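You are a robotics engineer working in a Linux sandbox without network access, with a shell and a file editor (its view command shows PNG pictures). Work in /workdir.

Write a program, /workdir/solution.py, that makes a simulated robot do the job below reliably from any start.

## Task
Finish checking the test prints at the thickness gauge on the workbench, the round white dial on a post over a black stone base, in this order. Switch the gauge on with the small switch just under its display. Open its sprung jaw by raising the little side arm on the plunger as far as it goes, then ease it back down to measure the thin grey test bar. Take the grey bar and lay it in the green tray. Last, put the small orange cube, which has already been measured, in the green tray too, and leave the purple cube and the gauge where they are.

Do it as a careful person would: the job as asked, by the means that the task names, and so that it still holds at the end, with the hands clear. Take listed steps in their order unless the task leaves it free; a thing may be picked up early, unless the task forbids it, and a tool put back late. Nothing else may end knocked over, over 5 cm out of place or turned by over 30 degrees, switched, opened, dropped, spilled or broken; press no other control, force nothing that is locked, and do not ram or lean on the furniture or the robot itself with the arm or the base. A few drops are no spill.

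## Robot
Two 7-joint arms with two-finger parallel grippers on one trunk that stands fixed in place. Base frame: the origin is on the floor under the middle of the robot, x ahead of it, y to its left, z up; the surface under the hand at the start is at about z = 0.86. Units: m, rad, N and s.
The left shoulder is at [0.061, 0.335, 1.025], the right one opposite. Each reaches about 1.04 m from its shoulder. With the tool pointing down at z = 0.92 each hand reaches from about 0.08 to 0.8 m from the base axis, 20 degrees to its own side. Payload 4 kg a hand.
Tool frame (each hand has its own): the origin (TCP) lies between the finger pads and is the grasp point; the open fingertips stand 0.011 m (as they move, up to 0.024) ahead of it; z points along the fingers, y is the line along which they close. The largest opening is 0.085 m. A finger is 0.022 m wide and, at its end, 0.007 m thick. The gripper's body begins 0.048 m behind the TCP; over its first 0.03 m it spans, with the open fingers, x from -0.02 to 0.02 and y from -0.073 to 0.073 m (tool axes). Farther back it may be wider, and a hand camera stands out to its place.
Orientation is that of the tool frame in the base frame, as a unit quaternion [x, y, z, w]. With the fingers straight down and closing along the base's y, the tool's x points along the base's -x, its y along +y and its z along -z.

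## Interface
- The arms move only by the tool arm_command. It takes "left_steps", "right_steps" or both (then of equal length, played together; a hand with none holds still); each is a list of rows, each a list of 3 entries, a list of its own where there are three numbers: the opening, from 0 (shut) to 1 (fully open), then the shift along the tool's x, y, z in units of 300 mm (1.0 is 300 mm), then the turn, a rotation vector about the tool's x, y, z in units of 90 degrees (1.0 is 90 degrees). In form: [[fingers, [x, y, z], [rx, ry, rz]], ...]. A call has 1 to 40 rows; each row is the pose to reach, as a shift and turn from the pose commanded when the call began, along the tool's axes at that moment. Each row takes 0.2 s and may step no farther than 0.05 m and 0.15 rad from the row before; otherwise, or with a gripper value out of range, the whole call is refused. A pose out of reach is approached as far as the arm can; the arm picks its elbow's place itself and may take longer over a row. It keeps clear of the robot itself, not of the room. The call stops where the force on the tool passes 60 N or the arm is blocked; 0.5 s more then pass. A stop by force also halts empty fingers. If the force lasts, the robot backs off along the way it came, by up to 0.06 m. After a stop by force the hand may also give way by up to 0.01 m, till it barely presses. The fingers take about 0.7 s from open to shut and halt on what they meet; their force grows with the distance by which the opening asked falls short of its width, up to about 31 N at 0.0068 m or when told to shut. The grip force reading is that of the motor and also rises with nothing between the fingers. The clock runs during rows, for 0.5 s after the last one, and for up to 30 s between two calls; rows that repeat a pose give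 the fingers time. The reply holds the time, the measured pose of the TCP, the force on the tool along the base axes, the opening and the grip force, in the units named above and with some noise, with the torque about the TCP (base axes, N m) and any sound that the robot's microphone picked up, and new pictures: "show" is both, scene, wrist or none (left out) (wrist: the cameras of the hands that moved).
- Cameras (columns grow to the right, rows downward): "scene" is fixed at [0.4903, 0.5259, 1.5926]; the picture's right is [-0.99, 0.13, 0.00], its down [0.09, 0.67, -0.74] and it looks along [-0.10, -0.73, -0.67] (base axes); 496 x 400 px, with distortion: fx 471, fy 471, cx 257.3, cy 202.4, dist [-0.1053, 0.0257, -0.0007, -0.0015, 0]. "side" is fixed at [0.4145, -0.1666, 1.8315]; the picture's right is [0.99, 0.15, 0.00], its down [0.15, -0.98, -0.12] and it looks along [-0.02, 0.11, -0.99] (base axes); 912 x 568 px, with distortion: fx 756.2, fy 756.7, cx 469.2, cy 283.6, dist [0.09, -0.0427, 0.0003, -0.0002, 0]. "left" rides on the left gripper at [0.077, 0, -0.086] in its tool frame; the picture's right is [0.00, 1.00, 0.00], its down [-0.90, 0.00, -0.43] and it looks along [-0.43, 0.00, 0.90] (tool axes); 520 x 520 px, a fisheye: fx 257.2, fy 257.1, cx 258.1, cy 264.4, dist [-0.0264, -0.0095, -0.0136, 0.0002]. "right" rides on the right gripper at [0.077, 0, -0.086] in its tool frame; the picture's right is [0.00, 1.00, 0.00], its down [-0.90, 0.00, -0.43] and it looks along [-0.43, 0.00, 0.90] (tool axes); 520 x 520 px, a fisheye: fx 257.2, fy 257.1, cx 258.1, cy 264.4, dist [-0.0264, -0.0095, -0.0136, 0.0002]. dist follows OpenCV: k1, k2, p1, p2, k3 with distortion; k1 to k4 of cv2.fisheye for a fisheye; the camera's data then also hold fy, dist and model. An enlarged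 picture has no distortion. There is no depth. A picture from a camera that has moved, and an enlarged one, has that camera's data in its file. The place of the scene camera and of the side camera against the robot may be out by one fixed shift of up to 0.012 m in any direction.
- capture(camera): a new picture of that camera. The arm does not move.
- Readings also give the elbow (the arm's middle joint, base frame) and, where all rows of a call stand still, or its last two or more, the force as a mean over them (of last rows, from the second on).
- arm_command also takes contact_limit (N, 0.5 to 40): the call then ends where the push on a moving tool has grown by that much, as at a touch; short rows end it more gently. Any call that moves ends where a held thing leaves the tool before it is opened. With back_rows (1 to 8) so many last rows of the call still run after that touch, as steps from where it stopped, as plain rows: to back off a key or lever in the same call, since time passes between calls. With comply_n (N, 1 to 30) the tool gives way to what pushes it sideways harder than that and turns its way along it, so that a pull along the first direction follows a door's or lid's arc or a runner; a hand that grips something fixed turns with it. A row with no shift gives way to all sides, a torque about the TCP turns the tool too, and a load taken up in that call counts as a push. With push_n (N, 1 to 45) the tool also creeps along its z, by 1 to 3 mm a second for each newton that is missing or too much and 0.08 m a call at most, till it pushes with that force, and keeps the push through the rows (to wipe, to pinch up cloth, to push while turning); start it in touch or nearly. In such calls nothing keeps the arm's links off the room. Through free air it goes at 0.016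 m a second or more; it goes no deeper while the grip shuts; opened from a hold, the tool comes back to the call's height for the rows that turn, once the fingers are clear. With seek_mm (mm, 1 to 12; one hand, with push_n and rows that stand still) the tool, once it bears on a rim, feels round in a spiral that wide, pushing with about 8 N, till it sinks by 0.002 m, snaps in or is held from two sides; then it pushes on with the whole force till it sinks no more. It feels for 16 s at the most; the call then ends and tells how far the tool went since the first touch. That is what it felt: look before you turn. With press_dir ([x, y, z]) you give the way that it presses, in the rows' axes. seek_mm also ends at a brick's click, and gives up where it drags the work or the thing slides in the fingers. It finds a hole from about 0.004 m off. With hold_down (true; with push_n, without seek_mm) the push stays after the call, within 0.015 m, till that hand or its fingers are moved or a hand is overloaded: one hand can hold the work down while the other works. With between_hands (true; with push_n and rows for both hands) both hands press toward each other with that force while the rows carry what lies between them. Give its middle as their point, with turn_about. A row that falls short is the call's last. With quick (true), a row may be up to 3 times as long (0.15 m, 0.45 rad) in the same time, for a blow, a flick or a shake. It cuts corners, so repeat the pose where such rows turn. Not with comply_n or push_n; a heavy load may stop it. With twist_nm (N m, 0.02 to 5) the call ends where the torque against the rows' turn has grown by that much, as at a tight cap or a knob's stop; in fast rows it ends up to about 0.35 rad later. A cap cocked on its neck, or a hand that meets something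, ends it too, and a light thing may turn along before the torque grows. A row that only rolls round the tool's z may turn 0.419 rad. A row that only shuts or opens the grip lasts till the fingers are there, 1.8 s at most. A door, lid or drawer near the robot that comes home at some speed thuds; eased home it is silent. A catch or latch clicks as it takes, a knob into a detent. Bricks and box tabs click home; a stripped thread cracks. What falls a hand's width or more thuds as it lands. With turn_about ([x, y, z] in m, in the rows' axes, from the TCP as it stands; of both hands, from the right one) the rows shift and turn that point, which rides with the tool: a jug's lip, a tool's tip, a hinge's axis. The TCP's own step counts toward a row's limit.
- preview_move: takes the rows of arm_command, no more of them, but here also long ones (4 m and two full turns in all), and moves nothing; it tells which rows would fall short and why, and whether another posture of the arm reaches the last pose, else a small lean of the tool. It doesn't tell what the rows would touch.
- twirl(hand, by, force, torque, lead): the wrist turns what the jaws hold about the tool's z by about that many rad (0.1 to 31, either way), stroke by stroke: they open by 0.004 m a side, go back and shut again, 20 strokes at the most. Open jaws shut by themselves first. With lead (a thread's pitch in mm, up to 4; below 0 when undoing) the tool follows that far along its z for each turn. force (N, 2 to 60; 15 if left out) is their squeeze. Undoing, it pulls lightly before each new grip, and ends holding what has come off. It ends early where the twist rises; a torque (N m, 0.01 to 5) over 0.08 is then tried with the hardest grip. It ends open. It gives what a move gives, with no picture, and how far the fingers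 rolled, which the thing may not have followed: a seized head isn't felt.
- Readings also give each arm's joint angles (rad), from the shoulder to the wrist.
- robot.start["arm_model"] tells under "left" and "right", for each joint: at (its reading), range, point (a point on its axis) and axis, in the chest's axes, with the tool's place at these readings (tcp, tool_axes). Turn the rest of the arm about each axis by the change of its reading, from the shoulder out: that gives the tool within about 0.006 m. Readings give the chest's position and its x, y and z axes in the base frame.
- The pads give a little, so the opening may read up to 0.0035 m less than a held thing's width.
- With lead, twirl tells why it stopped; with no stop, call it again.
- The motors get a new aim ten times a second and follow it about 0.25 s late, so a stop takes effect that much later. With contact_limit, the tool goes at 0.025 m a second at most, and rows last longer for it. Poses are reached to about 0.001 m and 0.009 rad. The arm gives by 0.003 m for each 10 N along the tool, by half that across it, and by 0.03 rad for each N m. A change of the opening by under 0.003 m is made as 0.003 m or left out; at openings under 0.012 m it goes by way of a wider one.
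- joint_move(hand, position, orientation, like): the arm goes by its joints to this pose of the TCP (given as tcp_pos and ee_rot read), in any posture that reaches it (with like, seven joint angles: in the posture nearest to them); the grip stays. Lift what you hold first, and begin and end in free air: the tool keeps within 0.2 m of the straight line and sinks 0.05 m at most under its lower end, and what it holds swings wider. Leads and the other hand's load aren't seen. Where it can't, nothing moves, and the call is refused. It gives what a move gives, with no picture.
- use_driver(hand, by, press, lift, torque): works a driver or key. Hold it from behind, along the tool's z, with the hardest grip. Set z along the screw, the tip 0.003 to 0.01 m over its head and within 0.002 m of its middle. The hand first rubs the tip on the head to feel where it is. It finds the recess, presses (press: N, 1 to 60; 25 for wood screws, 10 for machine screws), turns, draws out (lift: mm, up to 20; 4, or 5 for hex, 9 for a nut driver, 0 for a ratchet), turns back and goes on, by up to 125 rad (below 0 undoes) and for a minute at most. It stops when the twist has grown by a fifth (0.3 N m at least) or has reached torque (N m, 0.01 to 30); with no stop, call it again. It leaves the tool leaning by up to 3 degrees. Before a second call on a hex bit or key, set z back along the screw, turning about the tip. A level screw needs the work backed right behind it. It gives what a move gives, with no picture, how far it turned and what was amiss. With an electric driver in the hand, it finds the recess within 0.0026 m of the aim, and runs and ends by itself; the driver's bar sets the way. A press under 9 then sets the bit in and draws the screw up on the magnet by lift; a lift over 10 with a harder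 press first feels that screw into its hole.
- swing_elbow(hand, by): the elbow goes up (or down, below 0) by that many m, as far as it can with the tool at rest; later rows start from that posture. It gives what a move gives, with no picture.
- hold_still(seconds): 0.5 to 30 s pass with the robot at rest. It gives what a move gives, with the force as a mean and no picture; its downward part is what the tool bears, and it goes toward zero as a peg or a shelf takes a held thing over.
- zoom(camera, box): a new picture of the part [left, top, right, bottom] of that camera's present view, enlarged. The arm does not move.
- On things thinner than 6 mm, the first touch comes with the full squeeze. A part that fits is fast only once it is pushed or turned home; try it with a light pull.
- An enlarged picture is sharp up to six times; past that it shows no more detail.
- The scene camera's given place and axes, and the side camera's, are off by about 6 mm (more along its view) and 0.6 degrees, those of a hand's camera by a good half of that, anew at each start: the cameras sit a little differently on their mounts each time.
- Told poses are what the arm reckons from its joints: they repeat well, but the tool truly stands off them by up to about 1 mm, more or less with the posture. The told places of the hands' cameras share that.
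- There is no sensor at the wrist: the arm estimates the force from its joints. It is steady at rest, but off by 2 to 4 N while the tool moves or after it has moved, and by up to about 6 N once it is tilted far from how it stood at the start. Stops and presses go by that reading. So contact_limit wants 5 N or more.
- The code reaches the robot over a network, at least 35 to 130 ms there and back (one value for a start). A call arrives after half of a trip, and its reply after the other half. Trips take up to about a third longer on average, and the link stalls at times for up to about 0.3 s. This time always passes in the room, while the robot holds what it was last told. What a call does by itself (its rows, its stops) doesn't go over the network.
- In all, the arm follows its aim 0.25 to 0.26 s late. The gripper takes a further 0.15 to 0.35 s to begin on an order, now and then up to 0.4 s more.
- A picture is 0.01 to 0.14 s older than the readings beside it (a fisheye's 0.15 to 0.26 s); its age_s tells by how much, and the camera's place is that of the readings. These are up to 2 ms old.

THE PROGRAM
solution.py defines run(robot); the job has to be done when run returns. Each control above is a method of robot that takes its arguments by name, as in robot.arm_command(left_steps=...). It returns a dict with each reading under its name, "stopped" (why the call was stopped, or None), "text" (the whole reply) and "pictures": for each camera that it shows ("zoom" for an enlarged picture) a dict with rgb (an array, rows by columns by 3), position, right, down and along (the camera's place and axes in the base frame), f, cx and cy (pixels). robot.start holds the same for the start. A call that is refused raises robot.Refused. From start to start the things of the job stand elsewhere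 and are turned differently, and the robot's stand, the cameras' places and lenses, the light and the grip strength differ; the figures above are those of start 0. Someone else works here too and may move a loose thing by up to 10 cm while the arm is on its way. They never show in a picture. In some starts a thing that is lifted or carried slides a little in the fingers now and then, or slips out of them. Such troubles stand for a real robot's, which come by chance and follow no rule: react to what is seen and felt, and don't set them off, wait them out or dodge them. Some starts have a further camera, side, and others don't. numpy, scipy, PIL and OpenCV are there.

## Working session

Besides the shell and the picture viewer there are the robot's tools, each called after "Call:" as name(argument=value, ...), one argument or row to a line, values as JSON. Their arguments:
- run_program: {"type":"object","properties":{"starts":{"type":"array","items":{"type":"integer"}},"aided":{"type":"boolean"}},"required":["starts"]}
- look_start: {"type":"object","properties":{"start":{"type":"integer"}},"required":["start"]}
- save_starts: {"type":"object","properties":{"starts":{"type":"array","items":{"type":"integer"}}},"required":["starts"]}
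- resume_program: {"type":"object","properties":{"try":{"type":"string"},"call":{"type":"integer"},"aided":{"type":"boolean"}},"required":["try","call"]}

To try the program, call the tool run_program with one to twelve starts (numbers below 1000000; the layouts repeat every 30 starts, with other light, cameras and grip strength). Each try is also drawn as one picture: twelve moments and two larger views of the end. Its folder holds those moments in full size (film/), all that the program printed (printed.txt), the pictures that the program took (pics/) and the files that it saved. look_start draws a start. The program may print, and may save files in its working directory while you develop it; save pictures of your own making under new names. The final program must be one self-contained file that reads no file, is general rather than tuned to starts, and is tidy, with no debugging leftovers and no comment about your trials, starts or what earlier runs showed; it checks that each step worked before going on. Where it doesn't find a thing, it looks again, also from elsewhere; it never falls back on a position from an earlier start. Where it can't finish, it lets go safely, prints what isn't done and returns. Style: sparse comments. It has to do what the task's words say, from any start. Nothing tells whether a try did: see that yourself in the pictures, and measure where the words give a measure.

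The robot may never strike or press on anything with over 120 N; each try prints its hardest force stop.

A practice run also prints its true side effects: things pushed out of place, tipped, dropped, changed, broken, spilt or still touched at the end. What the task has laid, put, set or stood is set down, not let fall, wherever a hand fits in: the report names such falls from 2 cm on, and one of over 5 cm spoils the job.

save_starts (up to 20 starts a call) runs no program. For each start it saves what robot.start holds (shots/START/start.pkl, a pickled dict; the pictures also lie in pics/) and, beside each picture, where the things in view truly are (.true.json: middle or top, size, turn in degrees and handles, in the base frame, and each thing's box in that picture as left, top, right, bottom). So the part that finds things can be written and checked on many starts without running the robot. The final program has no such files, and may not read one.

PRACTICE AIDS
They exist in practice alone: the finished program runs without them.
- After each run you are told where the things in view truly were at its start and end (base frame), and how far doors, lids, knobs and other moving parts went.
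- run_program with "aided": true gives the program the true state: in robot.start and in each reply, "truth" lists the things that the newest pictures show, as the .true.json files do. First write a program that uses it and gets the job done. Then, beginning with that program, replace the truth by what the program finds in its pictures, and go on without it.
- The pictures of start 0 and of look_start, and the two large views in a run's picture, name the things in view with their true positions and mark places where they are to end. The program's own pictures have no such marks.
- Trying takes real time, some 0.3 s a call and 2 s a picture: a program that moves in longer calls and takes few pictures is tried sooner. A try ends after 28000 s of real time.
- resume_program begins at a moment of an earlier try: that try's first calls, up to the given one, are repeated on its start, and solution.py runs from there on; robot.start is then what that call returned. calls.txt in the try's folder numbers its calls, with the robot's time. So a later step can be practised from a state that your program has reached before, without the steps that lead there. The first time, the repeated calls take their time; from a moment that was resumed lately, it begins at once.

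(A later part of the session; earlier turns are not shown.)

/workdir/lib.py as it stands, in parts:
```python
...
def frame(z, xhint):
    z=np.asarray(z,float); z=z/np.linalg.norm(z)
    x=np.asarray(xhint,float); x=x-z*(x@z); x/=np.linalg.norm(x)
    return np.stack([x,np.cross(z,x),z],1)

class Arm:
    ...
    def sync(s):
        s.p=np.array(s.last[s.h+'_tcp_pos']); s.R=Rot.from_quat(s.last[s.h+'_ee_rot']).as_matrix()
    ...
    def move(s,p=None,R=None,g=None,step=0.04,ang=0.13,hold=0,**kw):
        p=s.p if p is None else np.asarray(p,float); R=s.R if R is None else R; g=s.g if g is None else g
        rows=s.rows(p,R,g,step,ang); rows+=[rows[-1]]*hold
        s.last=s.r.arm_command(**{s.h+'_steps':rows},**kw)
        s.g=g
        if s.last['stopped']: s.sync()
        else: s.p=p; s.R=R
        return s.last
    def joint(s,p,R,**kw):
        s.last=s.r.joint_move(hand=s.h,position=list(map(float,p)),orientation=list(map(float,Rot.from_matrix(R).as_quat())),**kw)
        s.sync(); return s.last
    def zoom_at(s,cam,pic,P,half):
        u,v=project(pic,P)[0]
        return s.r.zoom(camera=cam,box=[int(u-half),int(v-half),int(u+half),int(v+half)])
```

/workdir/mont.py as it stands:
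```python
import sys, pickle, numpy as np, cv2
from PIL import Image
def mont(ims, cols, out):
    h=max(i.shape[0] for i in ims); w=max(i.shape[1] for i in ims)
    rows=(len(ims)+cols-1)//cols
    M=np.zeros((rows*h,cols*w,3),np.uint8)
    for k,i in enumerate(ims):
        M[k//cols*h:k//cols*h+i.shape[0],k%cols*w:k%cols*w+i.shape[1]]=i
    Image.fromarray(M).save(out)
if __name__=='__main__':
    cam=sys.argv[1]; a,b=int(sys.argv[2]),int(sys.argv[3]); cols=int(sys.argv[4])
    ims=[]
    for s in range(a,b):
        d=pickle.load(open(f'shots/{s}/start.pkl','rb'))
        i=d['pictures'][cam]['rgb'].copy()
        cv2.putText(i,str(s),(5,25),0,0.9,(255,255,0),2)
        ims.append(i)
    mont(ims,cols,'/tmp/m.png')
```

Call:
run_program(
  starts=[0],
  aided=true,
)

```text
start 0: the program ran to its end; ended at 16 s after 8 calls; force stops 0; side effects: none; picture: runs/003_start0/film.png
truly, at the start (base frame, m): thickness gauge power switch middle [0.688, -0.07, 1.026], turned to -24.0 degrees (shut -24.0, open 24.0); thickness gauge lifter middle [0.715, -0.091, 0.96], slid to 0.0115 (shut 0.0, open 0.05); printed test bar middle [0.691, -0.075, 0.901], turned 180.0 degrees; done tray top [0.32, -0.11, 0.863], turned -173.0 degrees; test cube middle [0.593, -0.069, 0.872], turned -38.0 degrees; drone battery middle [0.536, 0.127, 0.873], turned -88.0 degrees; drone battery middle [0.524, 0.192, 0.873], turned -82.0 degrees; drone battery middle [0.538, 0.062, 0.873], turned -90.0 degrees; drone battery charger power switch middle [0.653, 0.102, 0.883], turned to -24.0 degrees (shut -24.0, open 24.0); done tray middle [0.32, -0.11, 0.885], turned -173.0 degrees; test cube middle [0.54, -0.138, 0.872], turned -90.0 degrees; drone battery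 charger middle [0.74, 0.18, 0.889], turned -90.0 degrees; finished sensor board middle [0.547, 0.4, 0.864], turned -85.0 degrees; spool roller middle [0.516, -0.2, 0.869], turned -94.0 degrees; board test jig lever middle [0.769, 0.385, 1.199], turned to -0.0 degrees (shut 0.0, open 95.0); spool roller middle [0.519, -0.275, 0.869], turned -96.0 degrees
truly, at the end (base frame, m): thickness gauge power switch middle [0.688, -0.07, 1.026], turned to -24.0 degrees (shut -24.0, open 24.0); thickness gauge lifter middle [0.715, -0.091, 0.96], slid to 0.0115 (shut 0.0, open 0.05); printed test bar middle [0.691, -0.075, 0.901], turned 180.0 degrees; done tray top [0.32, -0.11, 0.863], turned -173.0 degrees; test cube middle [0.593, -0.069, 0.872], turned -38.0 degrees; test cube middle [0.54, -0.138, 0.872], turned -90.0 degrees; spool roller middle [0.516, -0.2, 0.869], turned -94.0 degrees; thickness gauge middle [0.74, -0.07, 0.98], turned -90.0 degrees; drone battery middle [0.538, 0.062, 0.873], turned -90.0 degrees; spool roller middle [0.519, -0.275, 0.869], turned -96.0 degrees; arbor press ram middle [0.72, -0.3, 1.123], slid to -0.0 (shut 0.0, open 0.07); drone battery middle [0.536, 0.127, 0.873], turned -88.0 degrees; drone battery charger power switch middle [0.653, 0.102, 0.883], turned to -24.0 degrees (shut -24.0, open 24.0); drone battery middle [0.524, 0.192, 0.873], turned -82.0 degrees; done tray middle [0.32, -0.11, 0.885], turned -173.0 degrees; spool roller middle [0.53, -0.35, 0.869], turned -85.0 degrees
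truly, parts that move: thickness gauge power switch turns from -24 (shut) to 24 (open) degrees: -24 at the start, -24 to -24 on the way, -24 at the end; thickness gauge lifter slides from 0 (shut) to 50 (open) mm: 11.5 at the start, 11.5 to 11.5 on the way, 11.5 at the end; drone battery charger power switch turns from -24 (shut) to 24 (open) degrees: -24 at the start, -24 to -24 on the way, -24 at the end; board test jig lever turns from 0 (shut) to 95 (open) degrees: -0 at the start, -0 to -0 on the way, -0 at the end; arbor press ram slides from 0 (shut) to 70 (open) mm: -0 at the start, -0 to -0 on the way, -0 at the end
2.73 times; it has an f, cx and cy of its own
{'position': array([0.4903, 0.5259, 1.5926]), 'right': array([-0.9911,  0.1328,  0.    ]), 'down': array([ 0.0891,  0.6651, -0.7414]), 'along': array([-0.0985, -0.7348, -0.6711]), 'f': 1285.7, 'cx': 723.6, 'cy': 73.6, 'age_s': 0.104} (394, 496, 3)
right hand would fall short: row 10, 11, 12, 13 (row 10: joint 6, 7 at its end (1 is at the shoulder); short by 0.002 m and 0.07 rad; another posture of the arm reaches the last pose)
every row is in reach
clock: 15.6
left_tcp_pos: [0.441, 0.1305, 1.1362]
left_ee_rot: [0.001, 1.0, 0.0, 0.0]
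left_wrist_force: [-0.8, -0.6, -1.2]
left_torque: [0.06, -0.1, 0.0]
left_finger_gap: 0.0853
left_grasp_force: 0.0
left_joint angles: [0.197, 0.309, -0.421, 1.227, 0.124, 1.63, 2.55]
left_elbow: [0.184, 0.311, 1.426]
right_tcp_pos: [0.5498, -0.0999, 1.0498]
right_ee_rot: [0.789, -0.001, 0.614, 0.001]
right_wrist_force: [2.1, -0.3, 0.2]
right_torque: [-0.16, 0.19, 0.27]
right_finger_gap: 0.0853
right_grasp_force: 0.1
right_joint angles: [0.251, 0.574, -0.852, 2.279, 2.107, 1.447, -2.531]
right_elbow: [0.2802, -0.2811, 1.3809]
chest position: [0.0, 0.0, 1.0249]
chest axes: [[1.0, 0.0, 0.0], [0.0, 1.0, 0.0], [0.0, 0.0, 1.0]]
taken
```

```bash
cd /workdir; ls -R runs/003_start0; cat runs/003_start0/calls.txt; cat runs/003_start0/printed.txt | head -20
```

```text
runs/003_start0:
calls.txt
film
film.png
pics
printed.txt
solution.py

runs/003_start0/film:
00_0s.png
01_0s.png
02_16s.png
03_16s.png
04_16s.png
05_16s.png
06_16s.png
07_16s.png
08_16s.png
09_16s.png
10_16s.png
11_16s.png

runs/003_start0/pics:
000_left.json
000_left.png
000_right.json
000_right.png
000_scene.json
000_scene.png
000_side.json
000_side.png
001_zoom.json
001_zoom.png
002_zoom.json
002_zoom.png
007_right.json
007_right.png
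008_zoom.json
008_zoom.png
009_scene.json
009_scene.png
1 0.1 s zoom
2 0.1 s zoom
3 0.2 s preview_move
4 0.2 s preview_move
5 15.6 s joint_move
6 15.6 s capture
7 15.7 s zoom
8 15.7 s capture
2.73 times; it has an f, cx and cy of its own
{'position': array([0.4903, 0.5259, 1.5926]), 'right': array([-0.9911,  0.1328,  0.    ]), 'down': array([ 0.0891,  0.6651, -0.7414]), 'along': array([-0.0985, -0.7348, -0.6711]), 'f': 1285.7, 'cx': 723.6, 'cy': 73.6, 'age_s': 0.104} (394, 496, 3)
right hand would fall short: row 10, 11, 12, 13 (row 10: joint 6, 7 at its end (1 is at the shoulder); short by 0.002 m and 0.07 rad; another posture of the arm reaches the last pose)
every row is in reach
clock: 15.6
left_tcp_pos: [0.441, 0.1305, 1.1362]
left_ee_rot: [0.001, 1.0, 0.0, 0.0]
left_wrist_force: [-0.8, -0.6, -1.2]
left_torque: [0.06, -0.1, 0.0]
left_finger_gap: 0.0853
left_grasp_force: 0.0
left_joint angles: [0.197, 0.309, -0.421, 1.227, 0.124, 1.63, 2.55]
left_elbow: [0.184, 0.311, 1.426]
right_tcp_pos: [0.5498, -0.0999, 1.0498]
right_ee_rot: [0.789, -0.001, 0.614, 0.001]
right_wrist_force: [2.1, -0.3, 0.2]
right_torque: [-0.16, 0.19, 0.27]
right_finger_gap: 0.0853
right_grasp_force: 0.1
right_joint angles: [0.251, 0.574, -0.852, 2.279, 2.107, 1.447, -2.531]
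```

View /workdir/runs/003_start0/film.png

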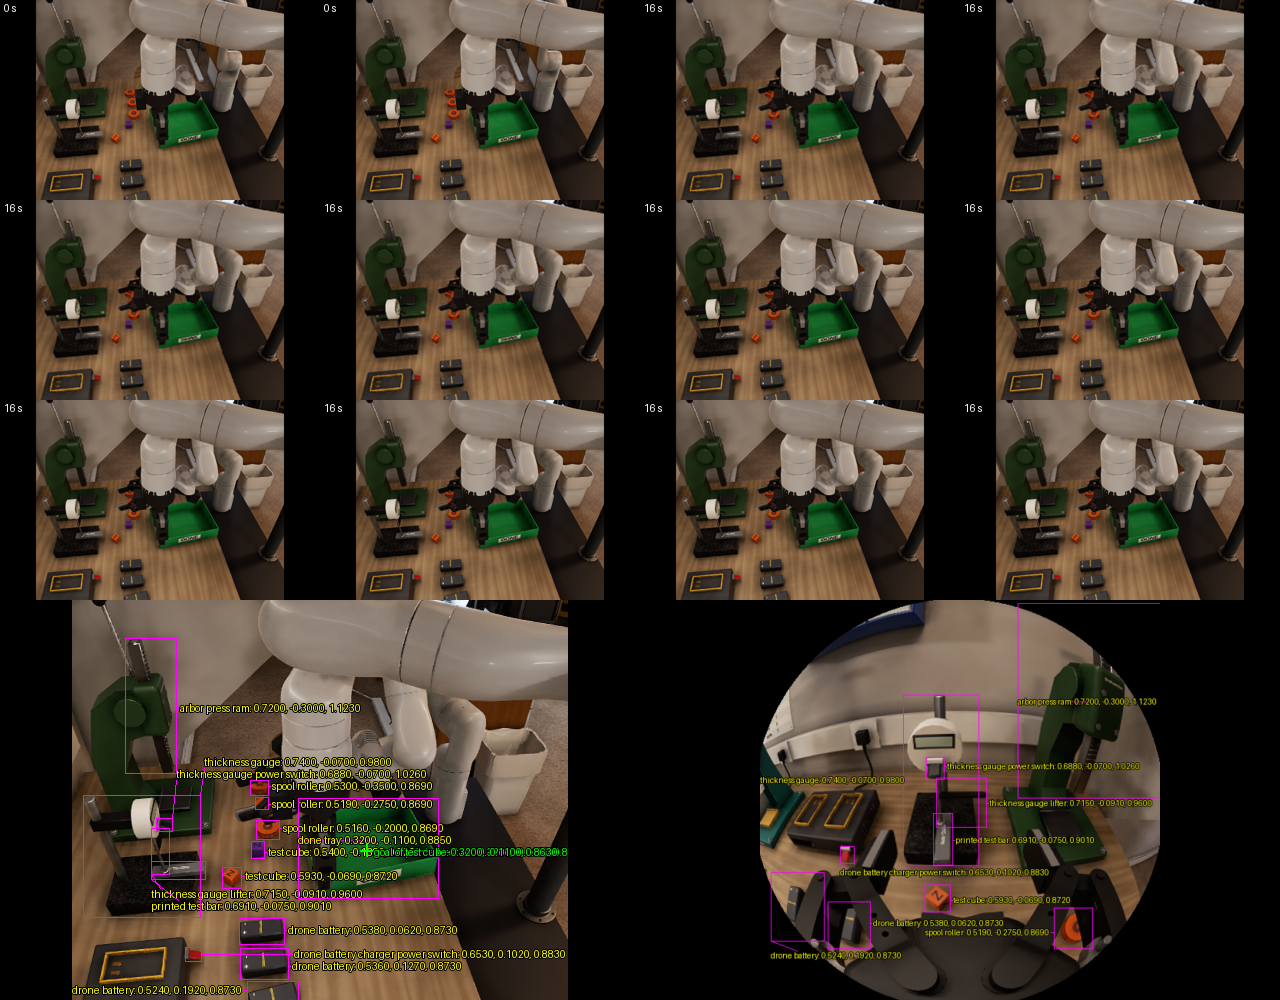

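```bash
cd /workdir; cat > v.py <<'E'
import sys, numpy as np, cv2
from PIL import Image
from mont import mont
# v.py scale cols files...
sc=float(sys.argv[1]); cols=int(sys.argv[2])
ims=[]
for f in sys.argv[3:]:
    i=np.array(Image.open(f).convert('RGB'))
    i=cv2.resize(i,None,fx=sc,fy=sc,interpolation=cv2.INTER_CUBIC if sc>=1 else cv2.INTER_AREA)
    lab='/'.join(f.split('/')[-3:]).replace('pics/','').replace('.png','')
    cv2.putText(i,lab,(3,14),0,0.45,(255,255,0),1)
    ims.append(i)
mont(ims,cols,'/tmp/m.png')
E
cd runs/003_start0/pics; cd /workdir; python3 v.py 1.5 2 runs/003_start0/pics/00{1_zoom,2_zoom,7_right,8_zoom}.png
```

```text
(no output)
```

View /tmp/m.png

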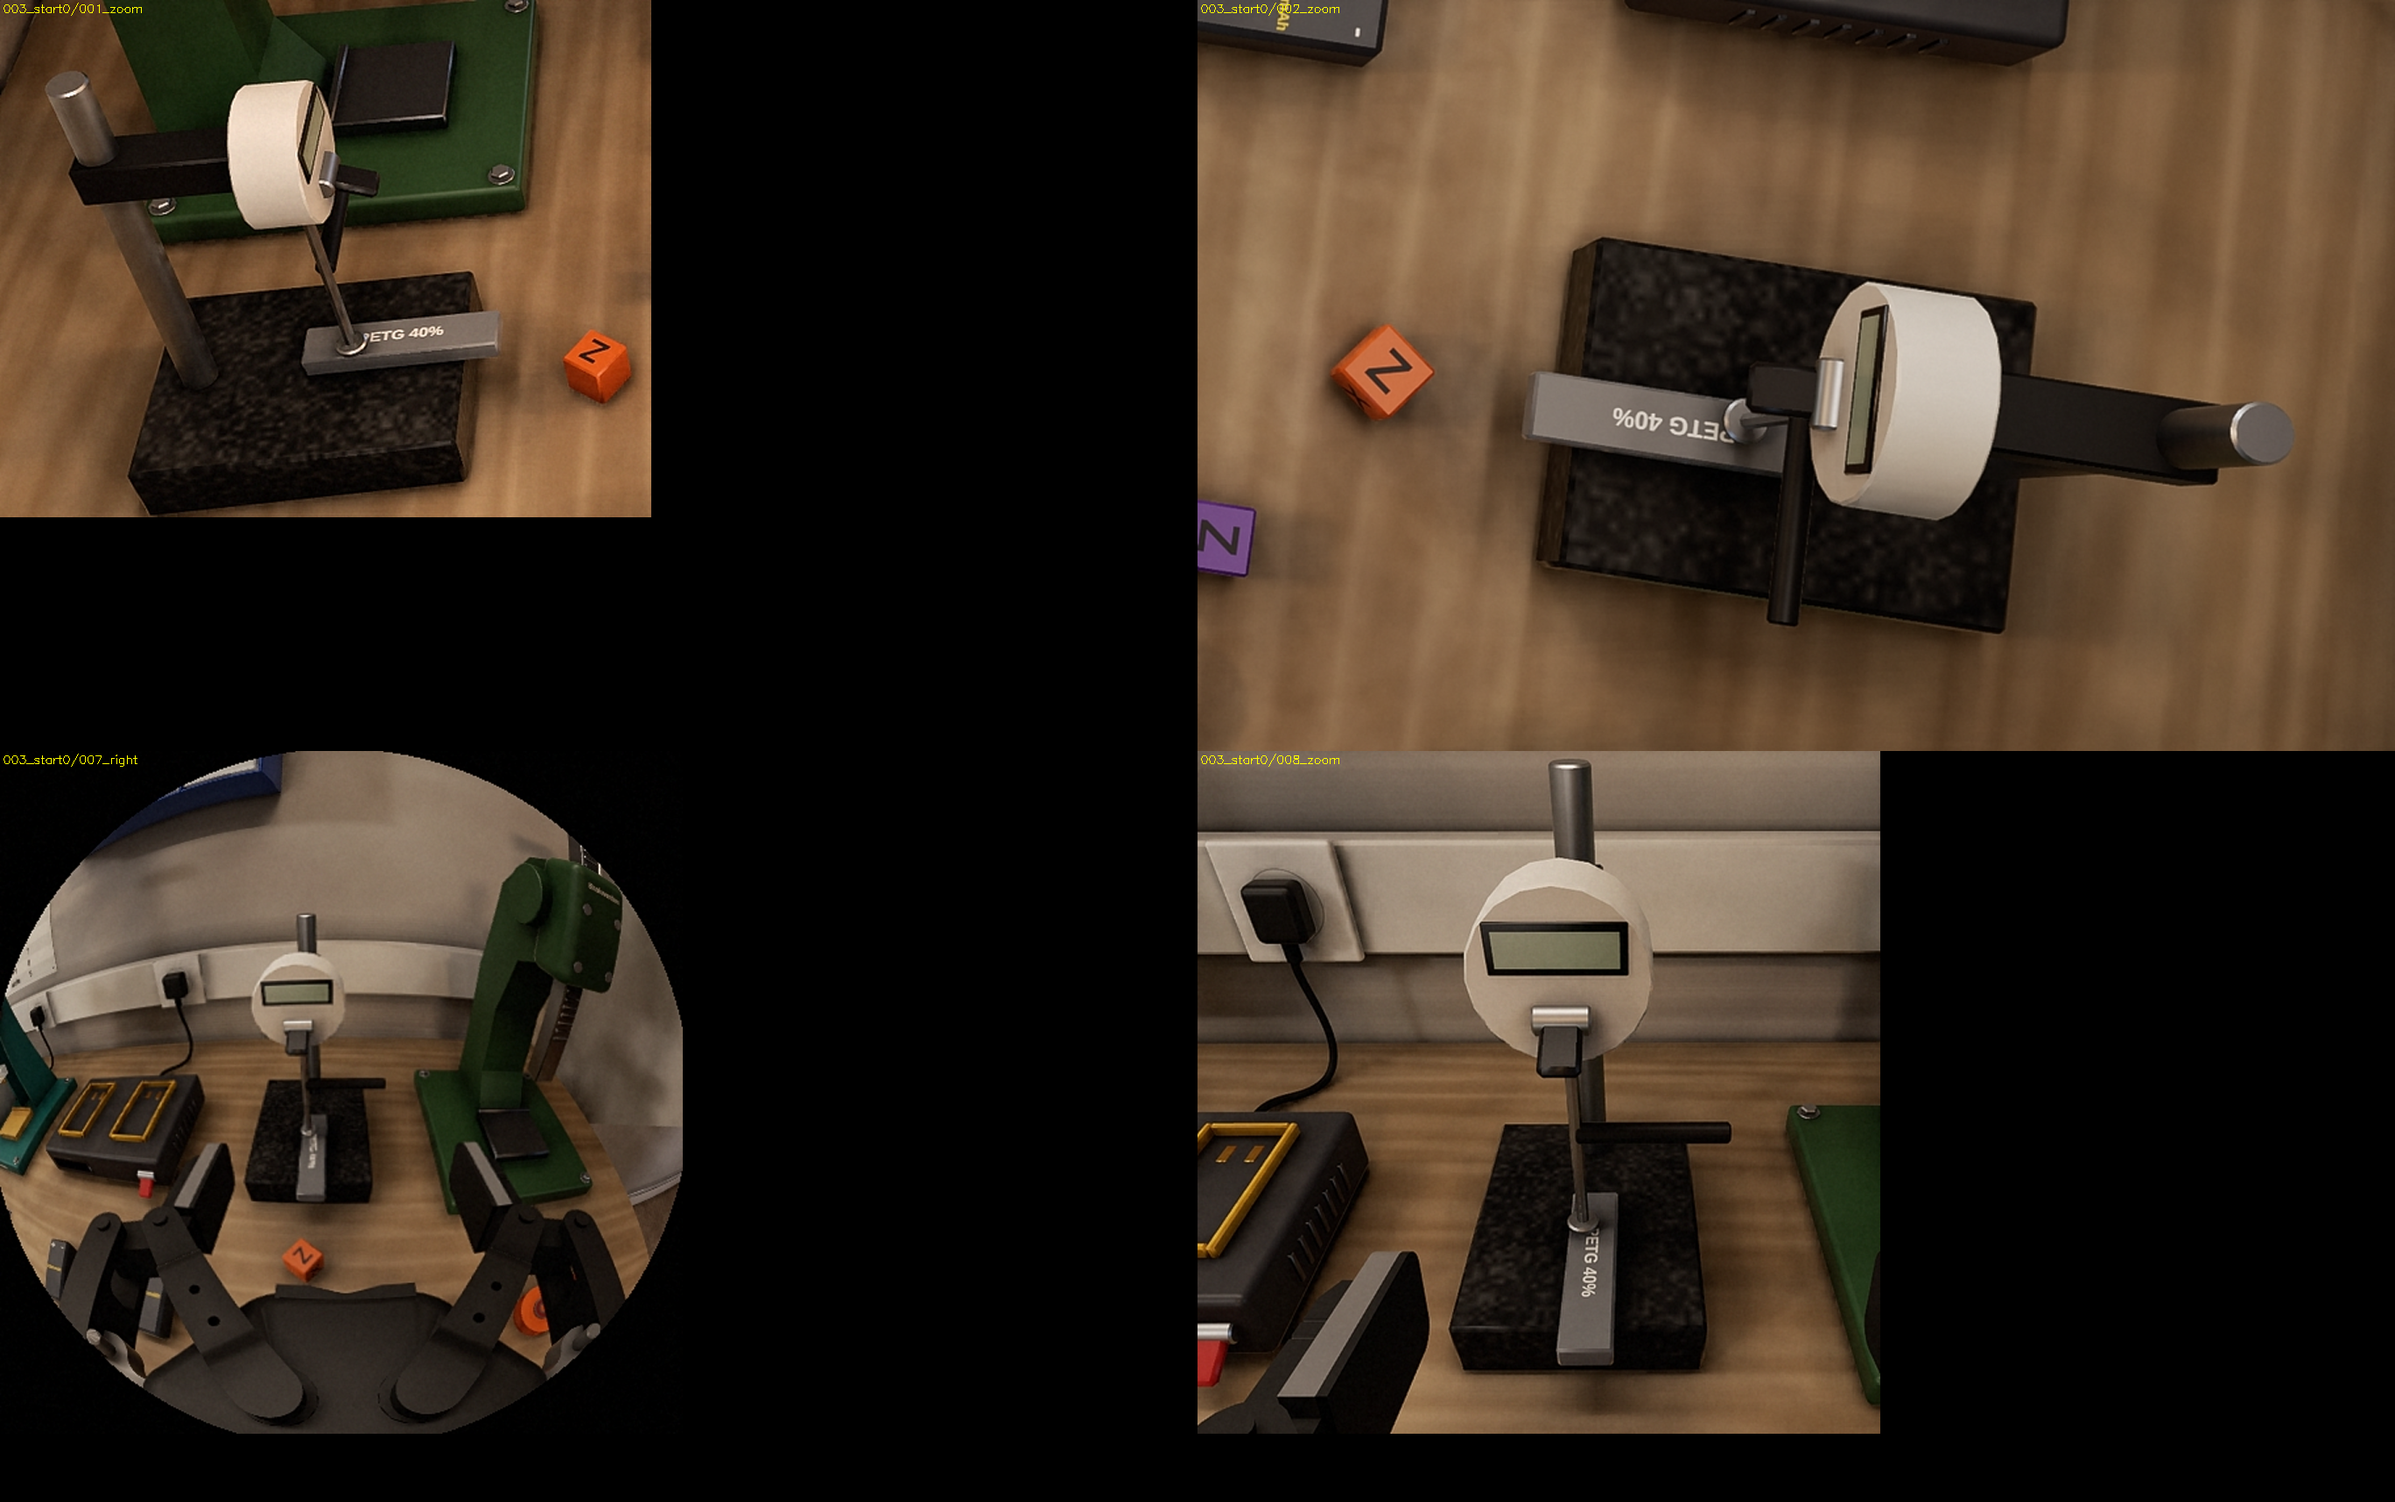

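```bash
cd /workdir; cat > solution.py <<'E'
import sys; sys.path.insert(0,'/workdir')
exec(open('/workdir/lib.py').read())
def show(tag,r,h='right'):
    print(tag, r['clock'], r[h+'_tcp_pos'], 'F',r[h+'_wrist_force'], 'gap',r[h+'_finger_gap'], r['stopped'], [l for l in r['text'].split('\n') if not l.startswith(('left','right','chest','clock'))])
def run(robot):
    a=Arm(robot,'right'); b=Arm(robot,'left')
    side=robot.start['pictures']['side']
    b.move([0.35,0.35,1.15])
    R=frame([1,0,0],[0,0,1])
    r=a.joint([0.55,-0.12,1.1],R); show('j',r)
    a.move(g=0.0,hold=4); show('closed',a.last)
    r=a.zoom_at('side',side,[0.45,-0.12,1.1],120)
    a.move(R=frame([1,0,0],[0,1,0])); show('roll',a.last); print(a.last['right_joint angles'])
    r=a.zoom_at('side',side,[0.45,-0.12,1.1],120)
    R=frame([1,0,-0.2],[0,0,1])
    a.move([0.6,-0.07,1.0],R)
    # tip top corner in tool: (0.011,0,0.024)
    def tcp(c): return np.array(c)-R@np.array([0.011,0,0.024])
    a.move(tcp([0.686,-0.07,1.005]),step=0.01); show('under',a.last)
    sc=robot.start['pictures']['scene']
    a.zoom_at('scene',sc,[0.69,-0.07,1.02],35)
    for z in np.arange(1.013,1.040,0.002):
        r=a.move(tcp([0.686,-0.07,z]),hold=2,show='wrist'); show(f'z {z:.3f}',r)
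        print('   ',[t.get('now') for t in r['truth'] if 'gauge' in t['name']] if isinstance(r['truth'],list) else r['truth'])
        if abs(r['right_wrist_force'][2])>25: break
    a.zoom_at('scene',sc,[0.69,-0.07,1.02],35)
    a.move(a.p+[0,0,-0.01]); r=a.move(a.p+[-0.06,0,0.0],show='wrist')
    a.zoom_at('right',r['pictures']['right'],[0.70,-0.07,1.03],90)
E
```

```text
(no output)
```

Call:
run_program(
  starts=[0],
  aided=true,
)

```text
start 0: the program ran to its end; ended at 39 s after 27 calls; force stops 0; side effects: none; picture: runs/004_start0/film.png
truly, at the start (base frame, m): thickness gauge power switch middle [0.688, -0.07, 1.026], turned to -24.0 degrees (shut -24.0, open 24.0); thickness gauge lifter middle [0.715, -0.091, 0.96], slid to 0.0115 (shut 0.0, open 0.05); printed test bar middle [0.691, -0.075, 0.901], turned 180.0 degrees; done tray top [0.32, -0.11, 0.863], turned -173.0 degrees; test cube middle [0.593, -0.069, 0.872], turned -38.0 degrees; drone battery middle [0.536, 0.127, 0.873], turned -88.0 degrees; drone battery middle [0.524, 0.192, 0.873], turned -82.0 degrees; drone battery middle [0.538, 0.062, 0.873], turned -90.0 degrees; drone battery charger power switch middle [0.653, 0.102, 0.883], turned to -24.0 degrees (shut -24.0, open 24.0); done tray middle [0.32, -0.11, 0.885], turned -173.0 degrees; test cube middle [0.54, -0.138, 0.872], turned -90.0 degrees; drone battery charger middle [0.74, 0.18, 0.889], turned -90.0 degrees; finished sensor board middle [0.547, 0.4, 0.864], turned -85.0 degrees; spool roller middle [0.516, -0.2, 0.869], turned -94.0 degrees; board test jig lever middle [0.769, 0.385, 1.199], turned to -0.0 degrees (shut 0.0, open 95.0); spool roller middle [0.519, -0.275, 0.869],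 turned -96.0 degrees
truly, at the end (base frame, m): thickness gauge power switch middle [0.688, -0.07, 1.026], turned to -24.0 degrees (shut -24.0, open 24.0); thickness gauge lifter middle [0.715, -0.091, 0.96], slid to 0.0115 (shut 0.0, open 0.05); printed test bar middle [0.691, -0.075, 0.901], turned 180.0 degrees; done tray top [0.32, -0.11, 0.863], turned -173.0 degrees; test cube middle [0.593, -0.069, 0.872], turned -38.0 degrees; thickness gauge middle [0.74, -0.07, 0.98], turned -90.0 degrees; drone battery middle [0.538, 0.062, 0.873], turned -90.0 degrees; test cube middle [0.54, -0.138, 0.872], turned -90.0 degrees; drone battery charger power switch middle [0.653, 0.102, 0.883], turned to -24.0 degrees (shut -24.0, open 24.0); arbor press ram middle [0.72, -0.3, 1.123], slid to -0.0 (shut 0.0, open 0.07); drone battery middle [0.536, 0.127, 0.873], turned -88.0 degrees; spool roller middle [0.516, -0.2, 0.869], turned -94.0 degrees; drone battery middle [0.524, 0.192, 0.873], turned -82.0 degrees; drone battery charger middle [0.74, 0.18, 0.889], turned -90.0 degrees; finished sensor board middle [0.547, 0.4, 0.864], turned -85.0 degrees; spool roller middle [0.519, -0.275, 0.869], turned -96.0 degrees
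truly, parts that move: thickness gauge power switch turns from -24 (shut) to 24 (open) degrees: -24 at the start, -24 to -24 on the way, -24 at the end; thickness gauge lifter slides from 0 (shut) to 50 (open) mm: 11.5 at the start, 11.5 to 11.5 on the way, 11.5 at the end; drone battery charger power switch turns from -24 (shut) to 24 (open) degrees: -24 at the start, -24 to -24 on the way, -24 at the end; board test jig lever turns from 0 (shut) to 95 (open) degrees: -0 at the start, -0 to -0 on the way, -0 at the end; board test jig pin plate slides from 0 (shut) to 70 (open) mm: -0 at the start, -0 to -0 on the way, -0 at the end; arbor press ram slides from 0 (shut) to 70 (open) mm: -0 at the start, -0 to -0 on the way, -0 at the end; blue parts cabinet bottom row third drawer slides from 0 (shut) to 100 (open) mm: 0 at the start, 0 to 0 on the way, 0 at the end; blue parts cabinet bottom row fourth drawer slides from 0 (shut) to 100 (open) mm: -0 at the start, -0 to -0 on the way, -0 at the end
j 12.2 [0.5503, -0.1204, 1.1005] F [1.9, 0.6, 0.8] gap 0.0853 None []
closed 14.5 [0.5503, -0.1203, 1.1] F [0.9, -0.5, 0.4] gap 0.0 None []
roll 15.9 [0.5499, -0.1205, 1.0996] F [2.5, -0.1, 1.1] gap 0.0 None []
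[1.686, 0.771, 1.23, 2.421, 2.571, 0.848, 3.058]
under 21.1 [0.6604, -0.0078, 1.1161] F [2.9, 0.2, 0.3] gap 0.0 None []
z 1.013 22.2 [0.6603, -0.0153, 1.1184] F [2.7, 0.9, 0.8] gap 0.0 None []
    [-24.0, 0.0115, None]
z 1.015 23.4 [0.66, -0.0172, 1.1196] F [1.7, 0.4, 0.3] gap 0.0 None []
    [-24.0, 0.0115, None]
z 1.017 24.6 [0.6597, -0.0193, 1.1195] F [2.1, 0.5, 1.0] gap 0.0 None []
    [-24.0, 0.0115, None]
z 1.019 25.7 [0.6602, -0.0215, 1.1205] F [2.8, 0.6, 0.8] gap 0.0 None []
    [-24.0, 0.0115, None]
z 1.021 26.9 [0.6599, -0.0233, 1.1216] F [1.3, 0.8, 0.7] gap 0.0 None []
    [-24.0, 0.0115, None]
z 1.023 28.0 [0.6597, -0.0246, 1.122] F [2.3, 0.9, 1.2] gap 0.0 None []
    [-24.0, 0.0115, None]
z 1.025 29.2 [0.6603, -0.0268, 1.1222] F [3.5, 0.6, -0.2] gap 0.0 None []
    [-24.0, 0.0115, None]
z 1.027 30.3 [0.6601, -0.0287, 1.1232] F [2.3, -0.3, -0.4] gap 0.0 None []
    [-24.0, 0.0115, None]
z 1.029 31.5 [0.6599, -0.0308, 1.1234] F [1.5, -1.0, -0.2] gap 0.0 None []
    [-24.0, 0.0115, None]
z 1.031 32.7 [0.6597, -0.0328, 1.1247] F [2.1, -0.5, 0.3] gap 0.0 None []
    [-24.0, 0.0115, None]
z 1.033 33.8 [0.6601, -0.035, 1.1244] F [2.4, -0.8, 0.1] gap 0.0 None []
    [-24.0, 0.0115, None]
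z 1.035 35.0 [0.6598, -0.0372, 1.1259] F [1.1, -1.2, -0.1] gap 0.0 None []
    [-24.0, 0.0115, None]
z 1.037 36.1 [0.6599, -0.038, 1.1263] F [1.8, 0.1, 0.4] gap 0.0 None []
    [-24.0, 0.0115, None]
z 1.039 37.3 [0.6604, -0.0403, 1.1271] F [1.5, -0.4, 0.2] gap 0.0 None []
    [-24.0, 0.0115, None]
```

```bash
cd /workdir; ls runs/004_start0/pics | grep png | head -12; python3 v.py 1 2 $(ls runs/004_start0/pics/*zoom.png | head -3); cat $(ls runs/004_start0/pics/*zoom.json | head -1)
```

```text
000_left.png
000_right.png
000_scene.png
000_side.png
005_zoom.png
007_zoom.png
011_zoom.png
012_right.png
013_right.png
014_right.png
016_right.png
017_right.png
{"position": [0.4145, -0.1666, 1.8315], "right": [0.9892, 0.1467, 0.0], "down": [0.1457, -0.9825, -0.1161], "along": [-0.017, 0.1149, -0.9932], "f": 1808.8, "cx": 354.3, "cy": 178.0, "age_s": 0.08}
```

View /tmp/m.png

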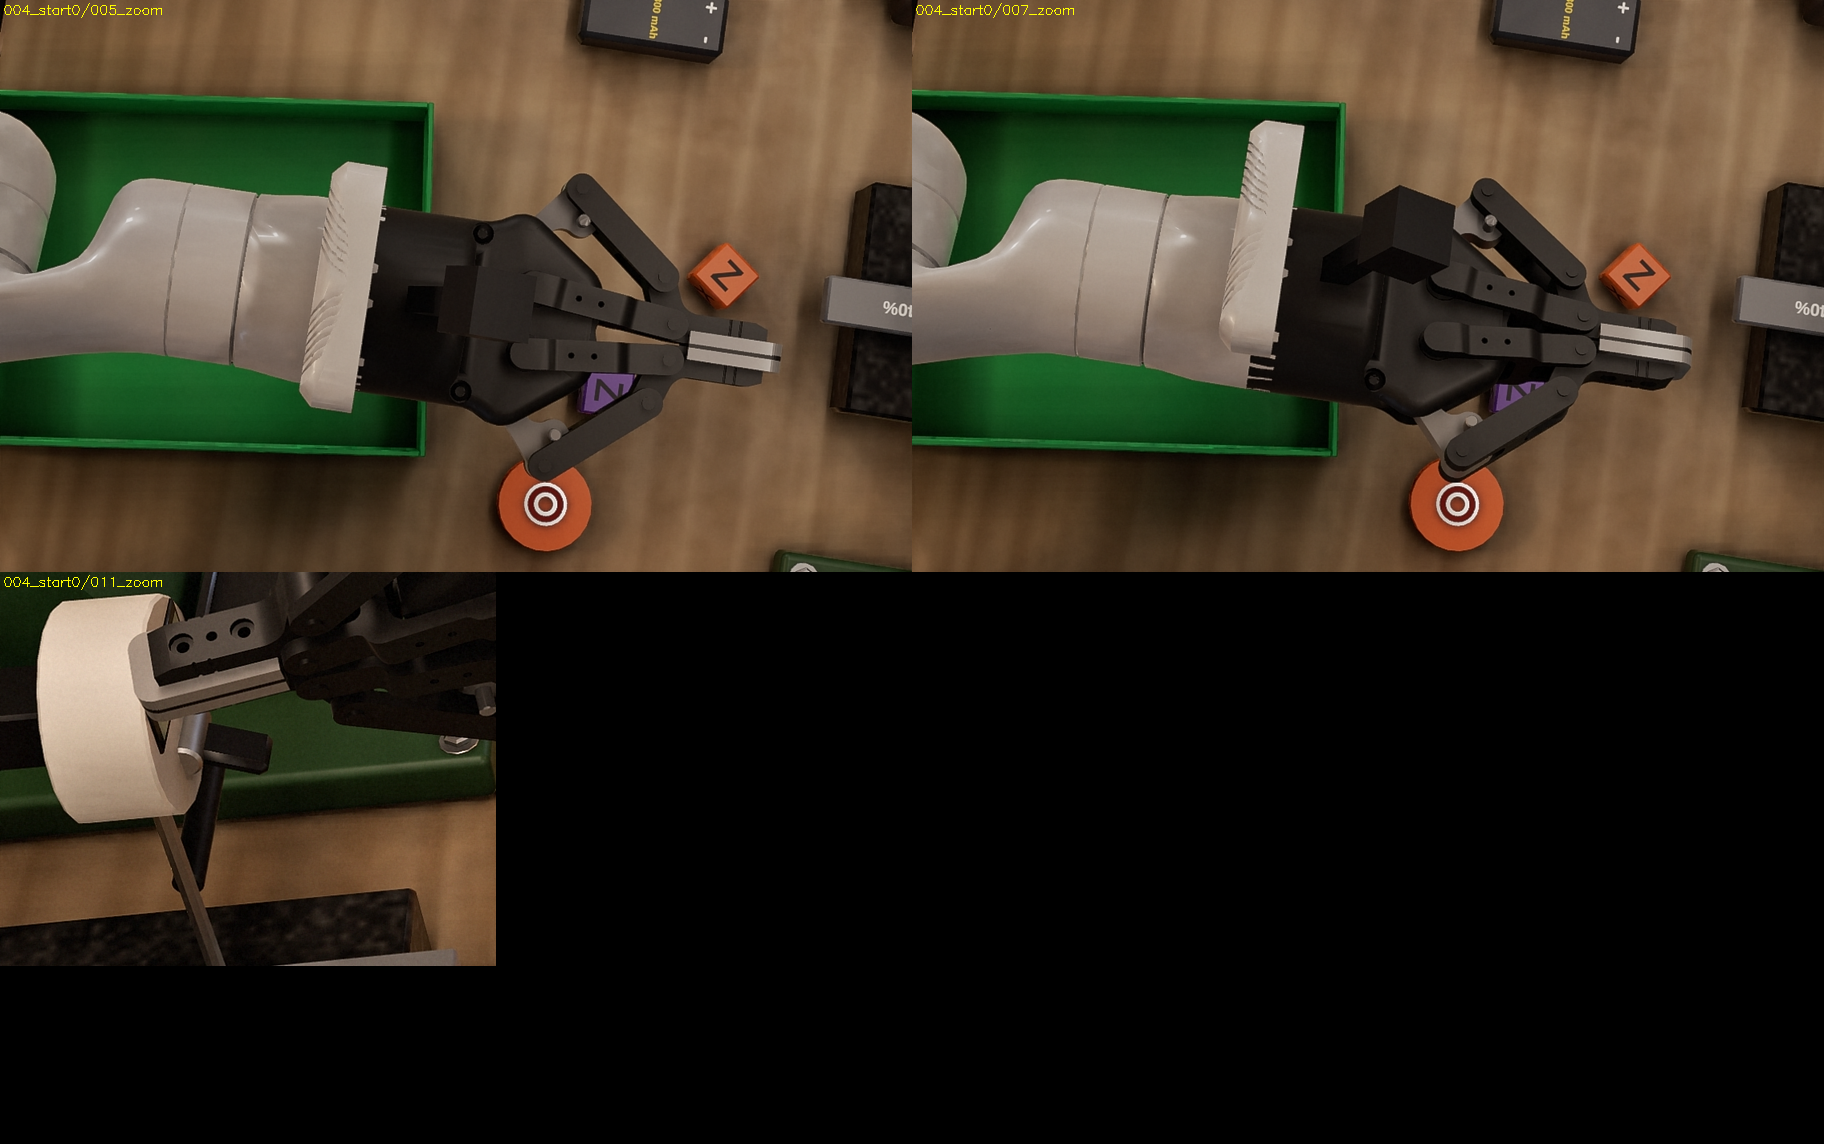

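```bash
cd /workdir; python3 - <<'E'
import re
s=open('lib.py').read()
s=s.replace("""        if s.last['stopped']: s.sync()
        else: s.p=p; s.R=R
""","""        s.sync()
        if not s.last['stopped']:
            if np.linalg.norm(s.p-p)<0.012 and Rot.from_matrix(s.R.T@R).magnitude()<0.06: s.p=p; s.R=R
            else: print('SHORT',s.p-p,Rot.from_matrix(s.R.T@R).magnitude())
""")
s+='''
def show(tag,r,h='right'):
    print(tag, r['clock'], r[h+'_tcp_pos'], 'F',r[h+'_wrist_force'], 'gap',r[h+'_finger_gap'], r['stopped'], [l for l in r['text'].split('\\n') if not l.startswith(('left','right','chest','clock'))], [t.get('now') for t in (r.get('truth') or []) if 'gauge ' in t['name']])
'''
open('lib.py','w').write(s)
E
cat > solution.py <<'E'
import sys; sys.path.insert(0,'/workdir')
exec(open('/workdir/lib.py').read())
def run(robot):
    a=Arm(robot,'right'); b=Arm(robot,'left')
    side=robot.start['pictures']['side']
    b.move([0.35,0.35,1.15])
    R=frame([1,0,0],[0,-1,0])
    r=a.joint([0.55,-0.12,1.1],R); show('j',r); print(a.last['right_joint angles'])
    a.move(g=0.0,hold=4); show('closed',a.last)
    r=a.zoom_at('side',side,[0.45,-0.12,1.1],120)
    R=frame([1,0,-0.2],[0,0,1])
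    a.joint([0.58,-0.07,1.05],R); print(a.last['right_joint angles'])
    a.move([0.6,-0.07,1.0],R)
    def tcp(c): return np.array(c)-R@np.array([0.011,0,0.024])
    a.move(tcp([0.686,-0.07,1.005]),step=0.01); show('under',a.last)
    sc=robot.start['pictures']['scene']
    a.zoom_at('scene',sc,[0.69,-0.07,1.02],35)
    for z in np.arange(1.013,1.040,0.002):
        r=a.move(tcp([0.686,-0.07,z]),hold=2,show='wrist'); show(f'z {z:.3f}',r)
        if abs(r['right_wrist_force'][2])>25: break
    a.zoom_at('scene',sc,[0.69,-0.07,1.02],35)
    a.move(a.p+[0,0,-0.01]); r=a.move(a.p+[-0.06,0,0.0],show='wrist')
    a.zoom_at('right',r['pictures']['right'],[0.70,-0.07,1.03],90)
E
```

```text
(no output)
```

Call:
run_program(
  starts=[0],
  aided=true,
)

```text
start 0: the program ran to its end; ended at 49 s after 26 calls; force stops 0; side effects: none; picture: runs/005_start0/film.png
truly, at the start (base frame, m): thickness gauge power switch middle [0.688, -0.07, 1.026], turned to -24.0 degrees (shut -24.0, open 24.0); thickness gauge lifter middle [0.715, -0.091, 0.96], slid to 0.0115 (shut 0.0, open 0.05); printed test bar middle [0.691, -0.075, 0.901], turned 180.0 degrees; done tray top [0.32, -0.11, 0.863], turned -173.0 degrees; test cube middle [0.593, -0.069, 0.872], turned -38.0 degrees; drone battery middle [0.536, 0.127, 0.873], turned -88.0 degrees; drone battery middle [0.524, 0.192, 0.873], turned -82.0 degrees; drone battery middle [0.538, 0.062, 0.873], turned -90.0 degrees; drone battery charger power switch middle [0.653, 0.102, 0.883], turned to -24.0 degrees (shut -24.0, open 24.0); done tray middle [0.32, -0.11, 0.885], turned -173.0 degrees; test cube middle [0.54, -0.138, 0.872], turned -90.0 degrees; drone battery charger middle [0.74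, 0.18, 0.889], turned -90.0 degrees; finished sensor board middle [0.547, 0.4, 0.864], turned -85.0 degrees; spool roller middle [0.516, -0.2, 0.869], turned -94.0 degrees; board test jig lever middle [0.769, 0.385, 1.199], turned to -0.0 degrees (shut 0.0, open 95.0); spool roller middle [0.519, -0.275, 0.869], turned -96.0 degrees
truly, at the end (base frame, m): thickness gauge power switch middle [0.688, -0.071, 1.036], turned to 24.0 degrees (shut -24.0, open 24.0); thickness gauge lifter middle [0.715, -0.091, 0.96], slid to 0.0115 (shut 0.0, open 0.05); printed test bar middle [0.691, -0.076, 0.901], turned -180.0 degrees; done tray top [0.32, -0.11, 0.863], turned -173.0 degrees; test cube middle [0.593, -0.069, 0.872], turned -38.0 degrees; test cube middle [0.54, -0.138, 0.872], turned -90.0 degrees; thickness gauge middle [0.74, -0.07, 0.98], turned -90.0 degrees; drone battery middle [0.538, 0.062, 0.873], turned -90.0 degrees; spool roller middle [0.516, -0.2, 0.869], turned -94.0 degrees; drone battery charger power switch middle [0.653, 0.102, 0.883], turned to -24.0 degrees (shut -24.0, open 24.0); drone battery middle [0.536, 0.127, 0.873], turned -88.0 degrees; spool roller middle [0.519, -0.275, 0.869], turned -96.0 degrees; arbor press ram middle [0.72, -0.3, 1.123], slid to -0.0 (shut 0.0, open 0.07); drone battery middle [0.524, 0.192, 0.873], turned -82.0 degrees; drone battery charger middle [0.74, 0.18, 0.889], turned -90.0 degrees; done tray middle [0.32, -0.11, 0.885], turned -173.0 degrees
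truly, parts that move: thickness gauge power switch turns from -24 (shut) to 24 (open) degrees: -24 at the start, -24 to 24 on the way, 24 at the end; thickness gauge lifter slides from 0 (shut) to 50 (open) mm: 11.5 at the start, 11.5 to 11.5 on the way, 11.5 at the end; drone battery charger power switch turns from -24 (shut) to 24 (open) degrees: -24 at the start, -24 to -24 on the way, -24 at the end; board test jig lever turns from 0 (shut) to 95 (open) degrees: -0 at the start, -0 to -0 on the way, -0 at the end; board test jig pin plate slides from 0 (shut) to 70 (open) mm: -0 at the start, -0 to -0 on the way, -0 at the end; arbor press ram slides from 0 (shut) to 70 (open) mm: -0 at the start, -0 to -0 on the way, -0 at the end
j 10.7 [0.5497, -0.1199, 1.0998] F [2.5, 0.9, -0.4] gap 0.0853 None [] [-24.0, 0.0115]
[0.663, 0.482, -0.257, 2.382, 2.253, 1.478, 1.873]
closed 13.0 [0.5497, -0.1199, 1.0997] F [2.5, 0.8, -0.6] gap 0.0 None [] [-24.0, 0.0115]
[0.284, 0.679, -0.834, 2.173, 2.182, 1.511, -2.482]
under 29.2 [0.6605, -0.0706, 0.9986] F [1.7, 0.2, -0.3] gap 0.0 None [] [-24.0, 0.0115]
z 1.013 30.4 [0.6602, -0.0706, 1.0073] F [2.1, -0.6, -0.1] gap 0.0 None [] [-24.0, 0.0115]
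z 1.015 31.5 [0.6602, -0.0707, 1.0093] F [1.4, -1.3, -0.2] gap 0.0 None [] [-24.0, 0.0115]
z 1.017 32.7 [0.6601, -0.0707, 1.0106] F [1.2, -0.9, -0.4] gap 0.0 None [] [-23.9, 0.0115]
z 1.019 33.8 [0.66, -0.0707, 1.0115] F [-0.3, -1.5, -5.0] gap 0.0 None [] [-21.6, 0.0115]
z 1.021 35.0 [0.6592, -0.0703, 1.0159] F [-2.1, -1.4, -0.6] gap 0.0 None [] [-9.7, 0.0115]
z 1.023 36.1 [0.6594, -0.0699, 1.0182] F [-1.9, -0.9, -3.8] gap 0.0 None [] [-4.1, 0.0115]
z 1.025 37.3 [0.6603, -0.0705, 1.0198] F [1.3, 0.2, 0.0] gap 0.0 None ['heard: click'] [24.0, 0.0115]
z 1.027 38.5 [0.6602, -0.0701, 1.0217] F [2.8, 0.1, -0.1] gap 0.0 None [] [24.0, 0.0115]
z 1.029 39.6 [0.6602, -0.0702, 1.0236] F [2.6, 1.1, -0.1] gap 0.0 None [] [24.0, 0.0115]
z 1.031 40.8 [0.6601, -0.0701, 1.0256] F [1.0, 0.3, 0.2] gap 0.0 None [] [24.0, 0.0115]
z 1.033 41.9 [0.6602, -0.0702, 1.0277] F [1.2, 0.5, 0.5] gap 0.0 None [] [24.0, 0.0115]
z 1.035 43.9 [0.6598, -0.0702, 1.0285] F [-2.3, 0.7, -2.7] gap 0.0 None [] [24.0, 0.0115]
z 1.037 45.0 [0.6598, -0.0702, 1.0287] F [-2.4, 0.7, -6.4] gap 0.0 None [] [24.0, 0.0115]
z 1.039 46.2 [0.6615, -0.0703, 1.0298] F [1.4, 0.4, -10.0] gap 0.0 None [] [24.0, 0.0115]
```

```bash
cd /workdir; python3 v.py 1 2 $(ls runs/005_start0/pics/*zoom.png | head -4); cat $(ls runs/005_start0/pics/*zoom.json | head -1)
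```

```text
{"position": [0.4145, -0.1666, 1.8315], "right": [0.9892, 0.1467, 0.0], "down": [0.1457, -0.9825, -0.1161], "along": [-0.017, 0.1149, -0.9932], "f": 1808.8, "cx": 354.3, "cy": 178.0, "age_s": 0.104}
```

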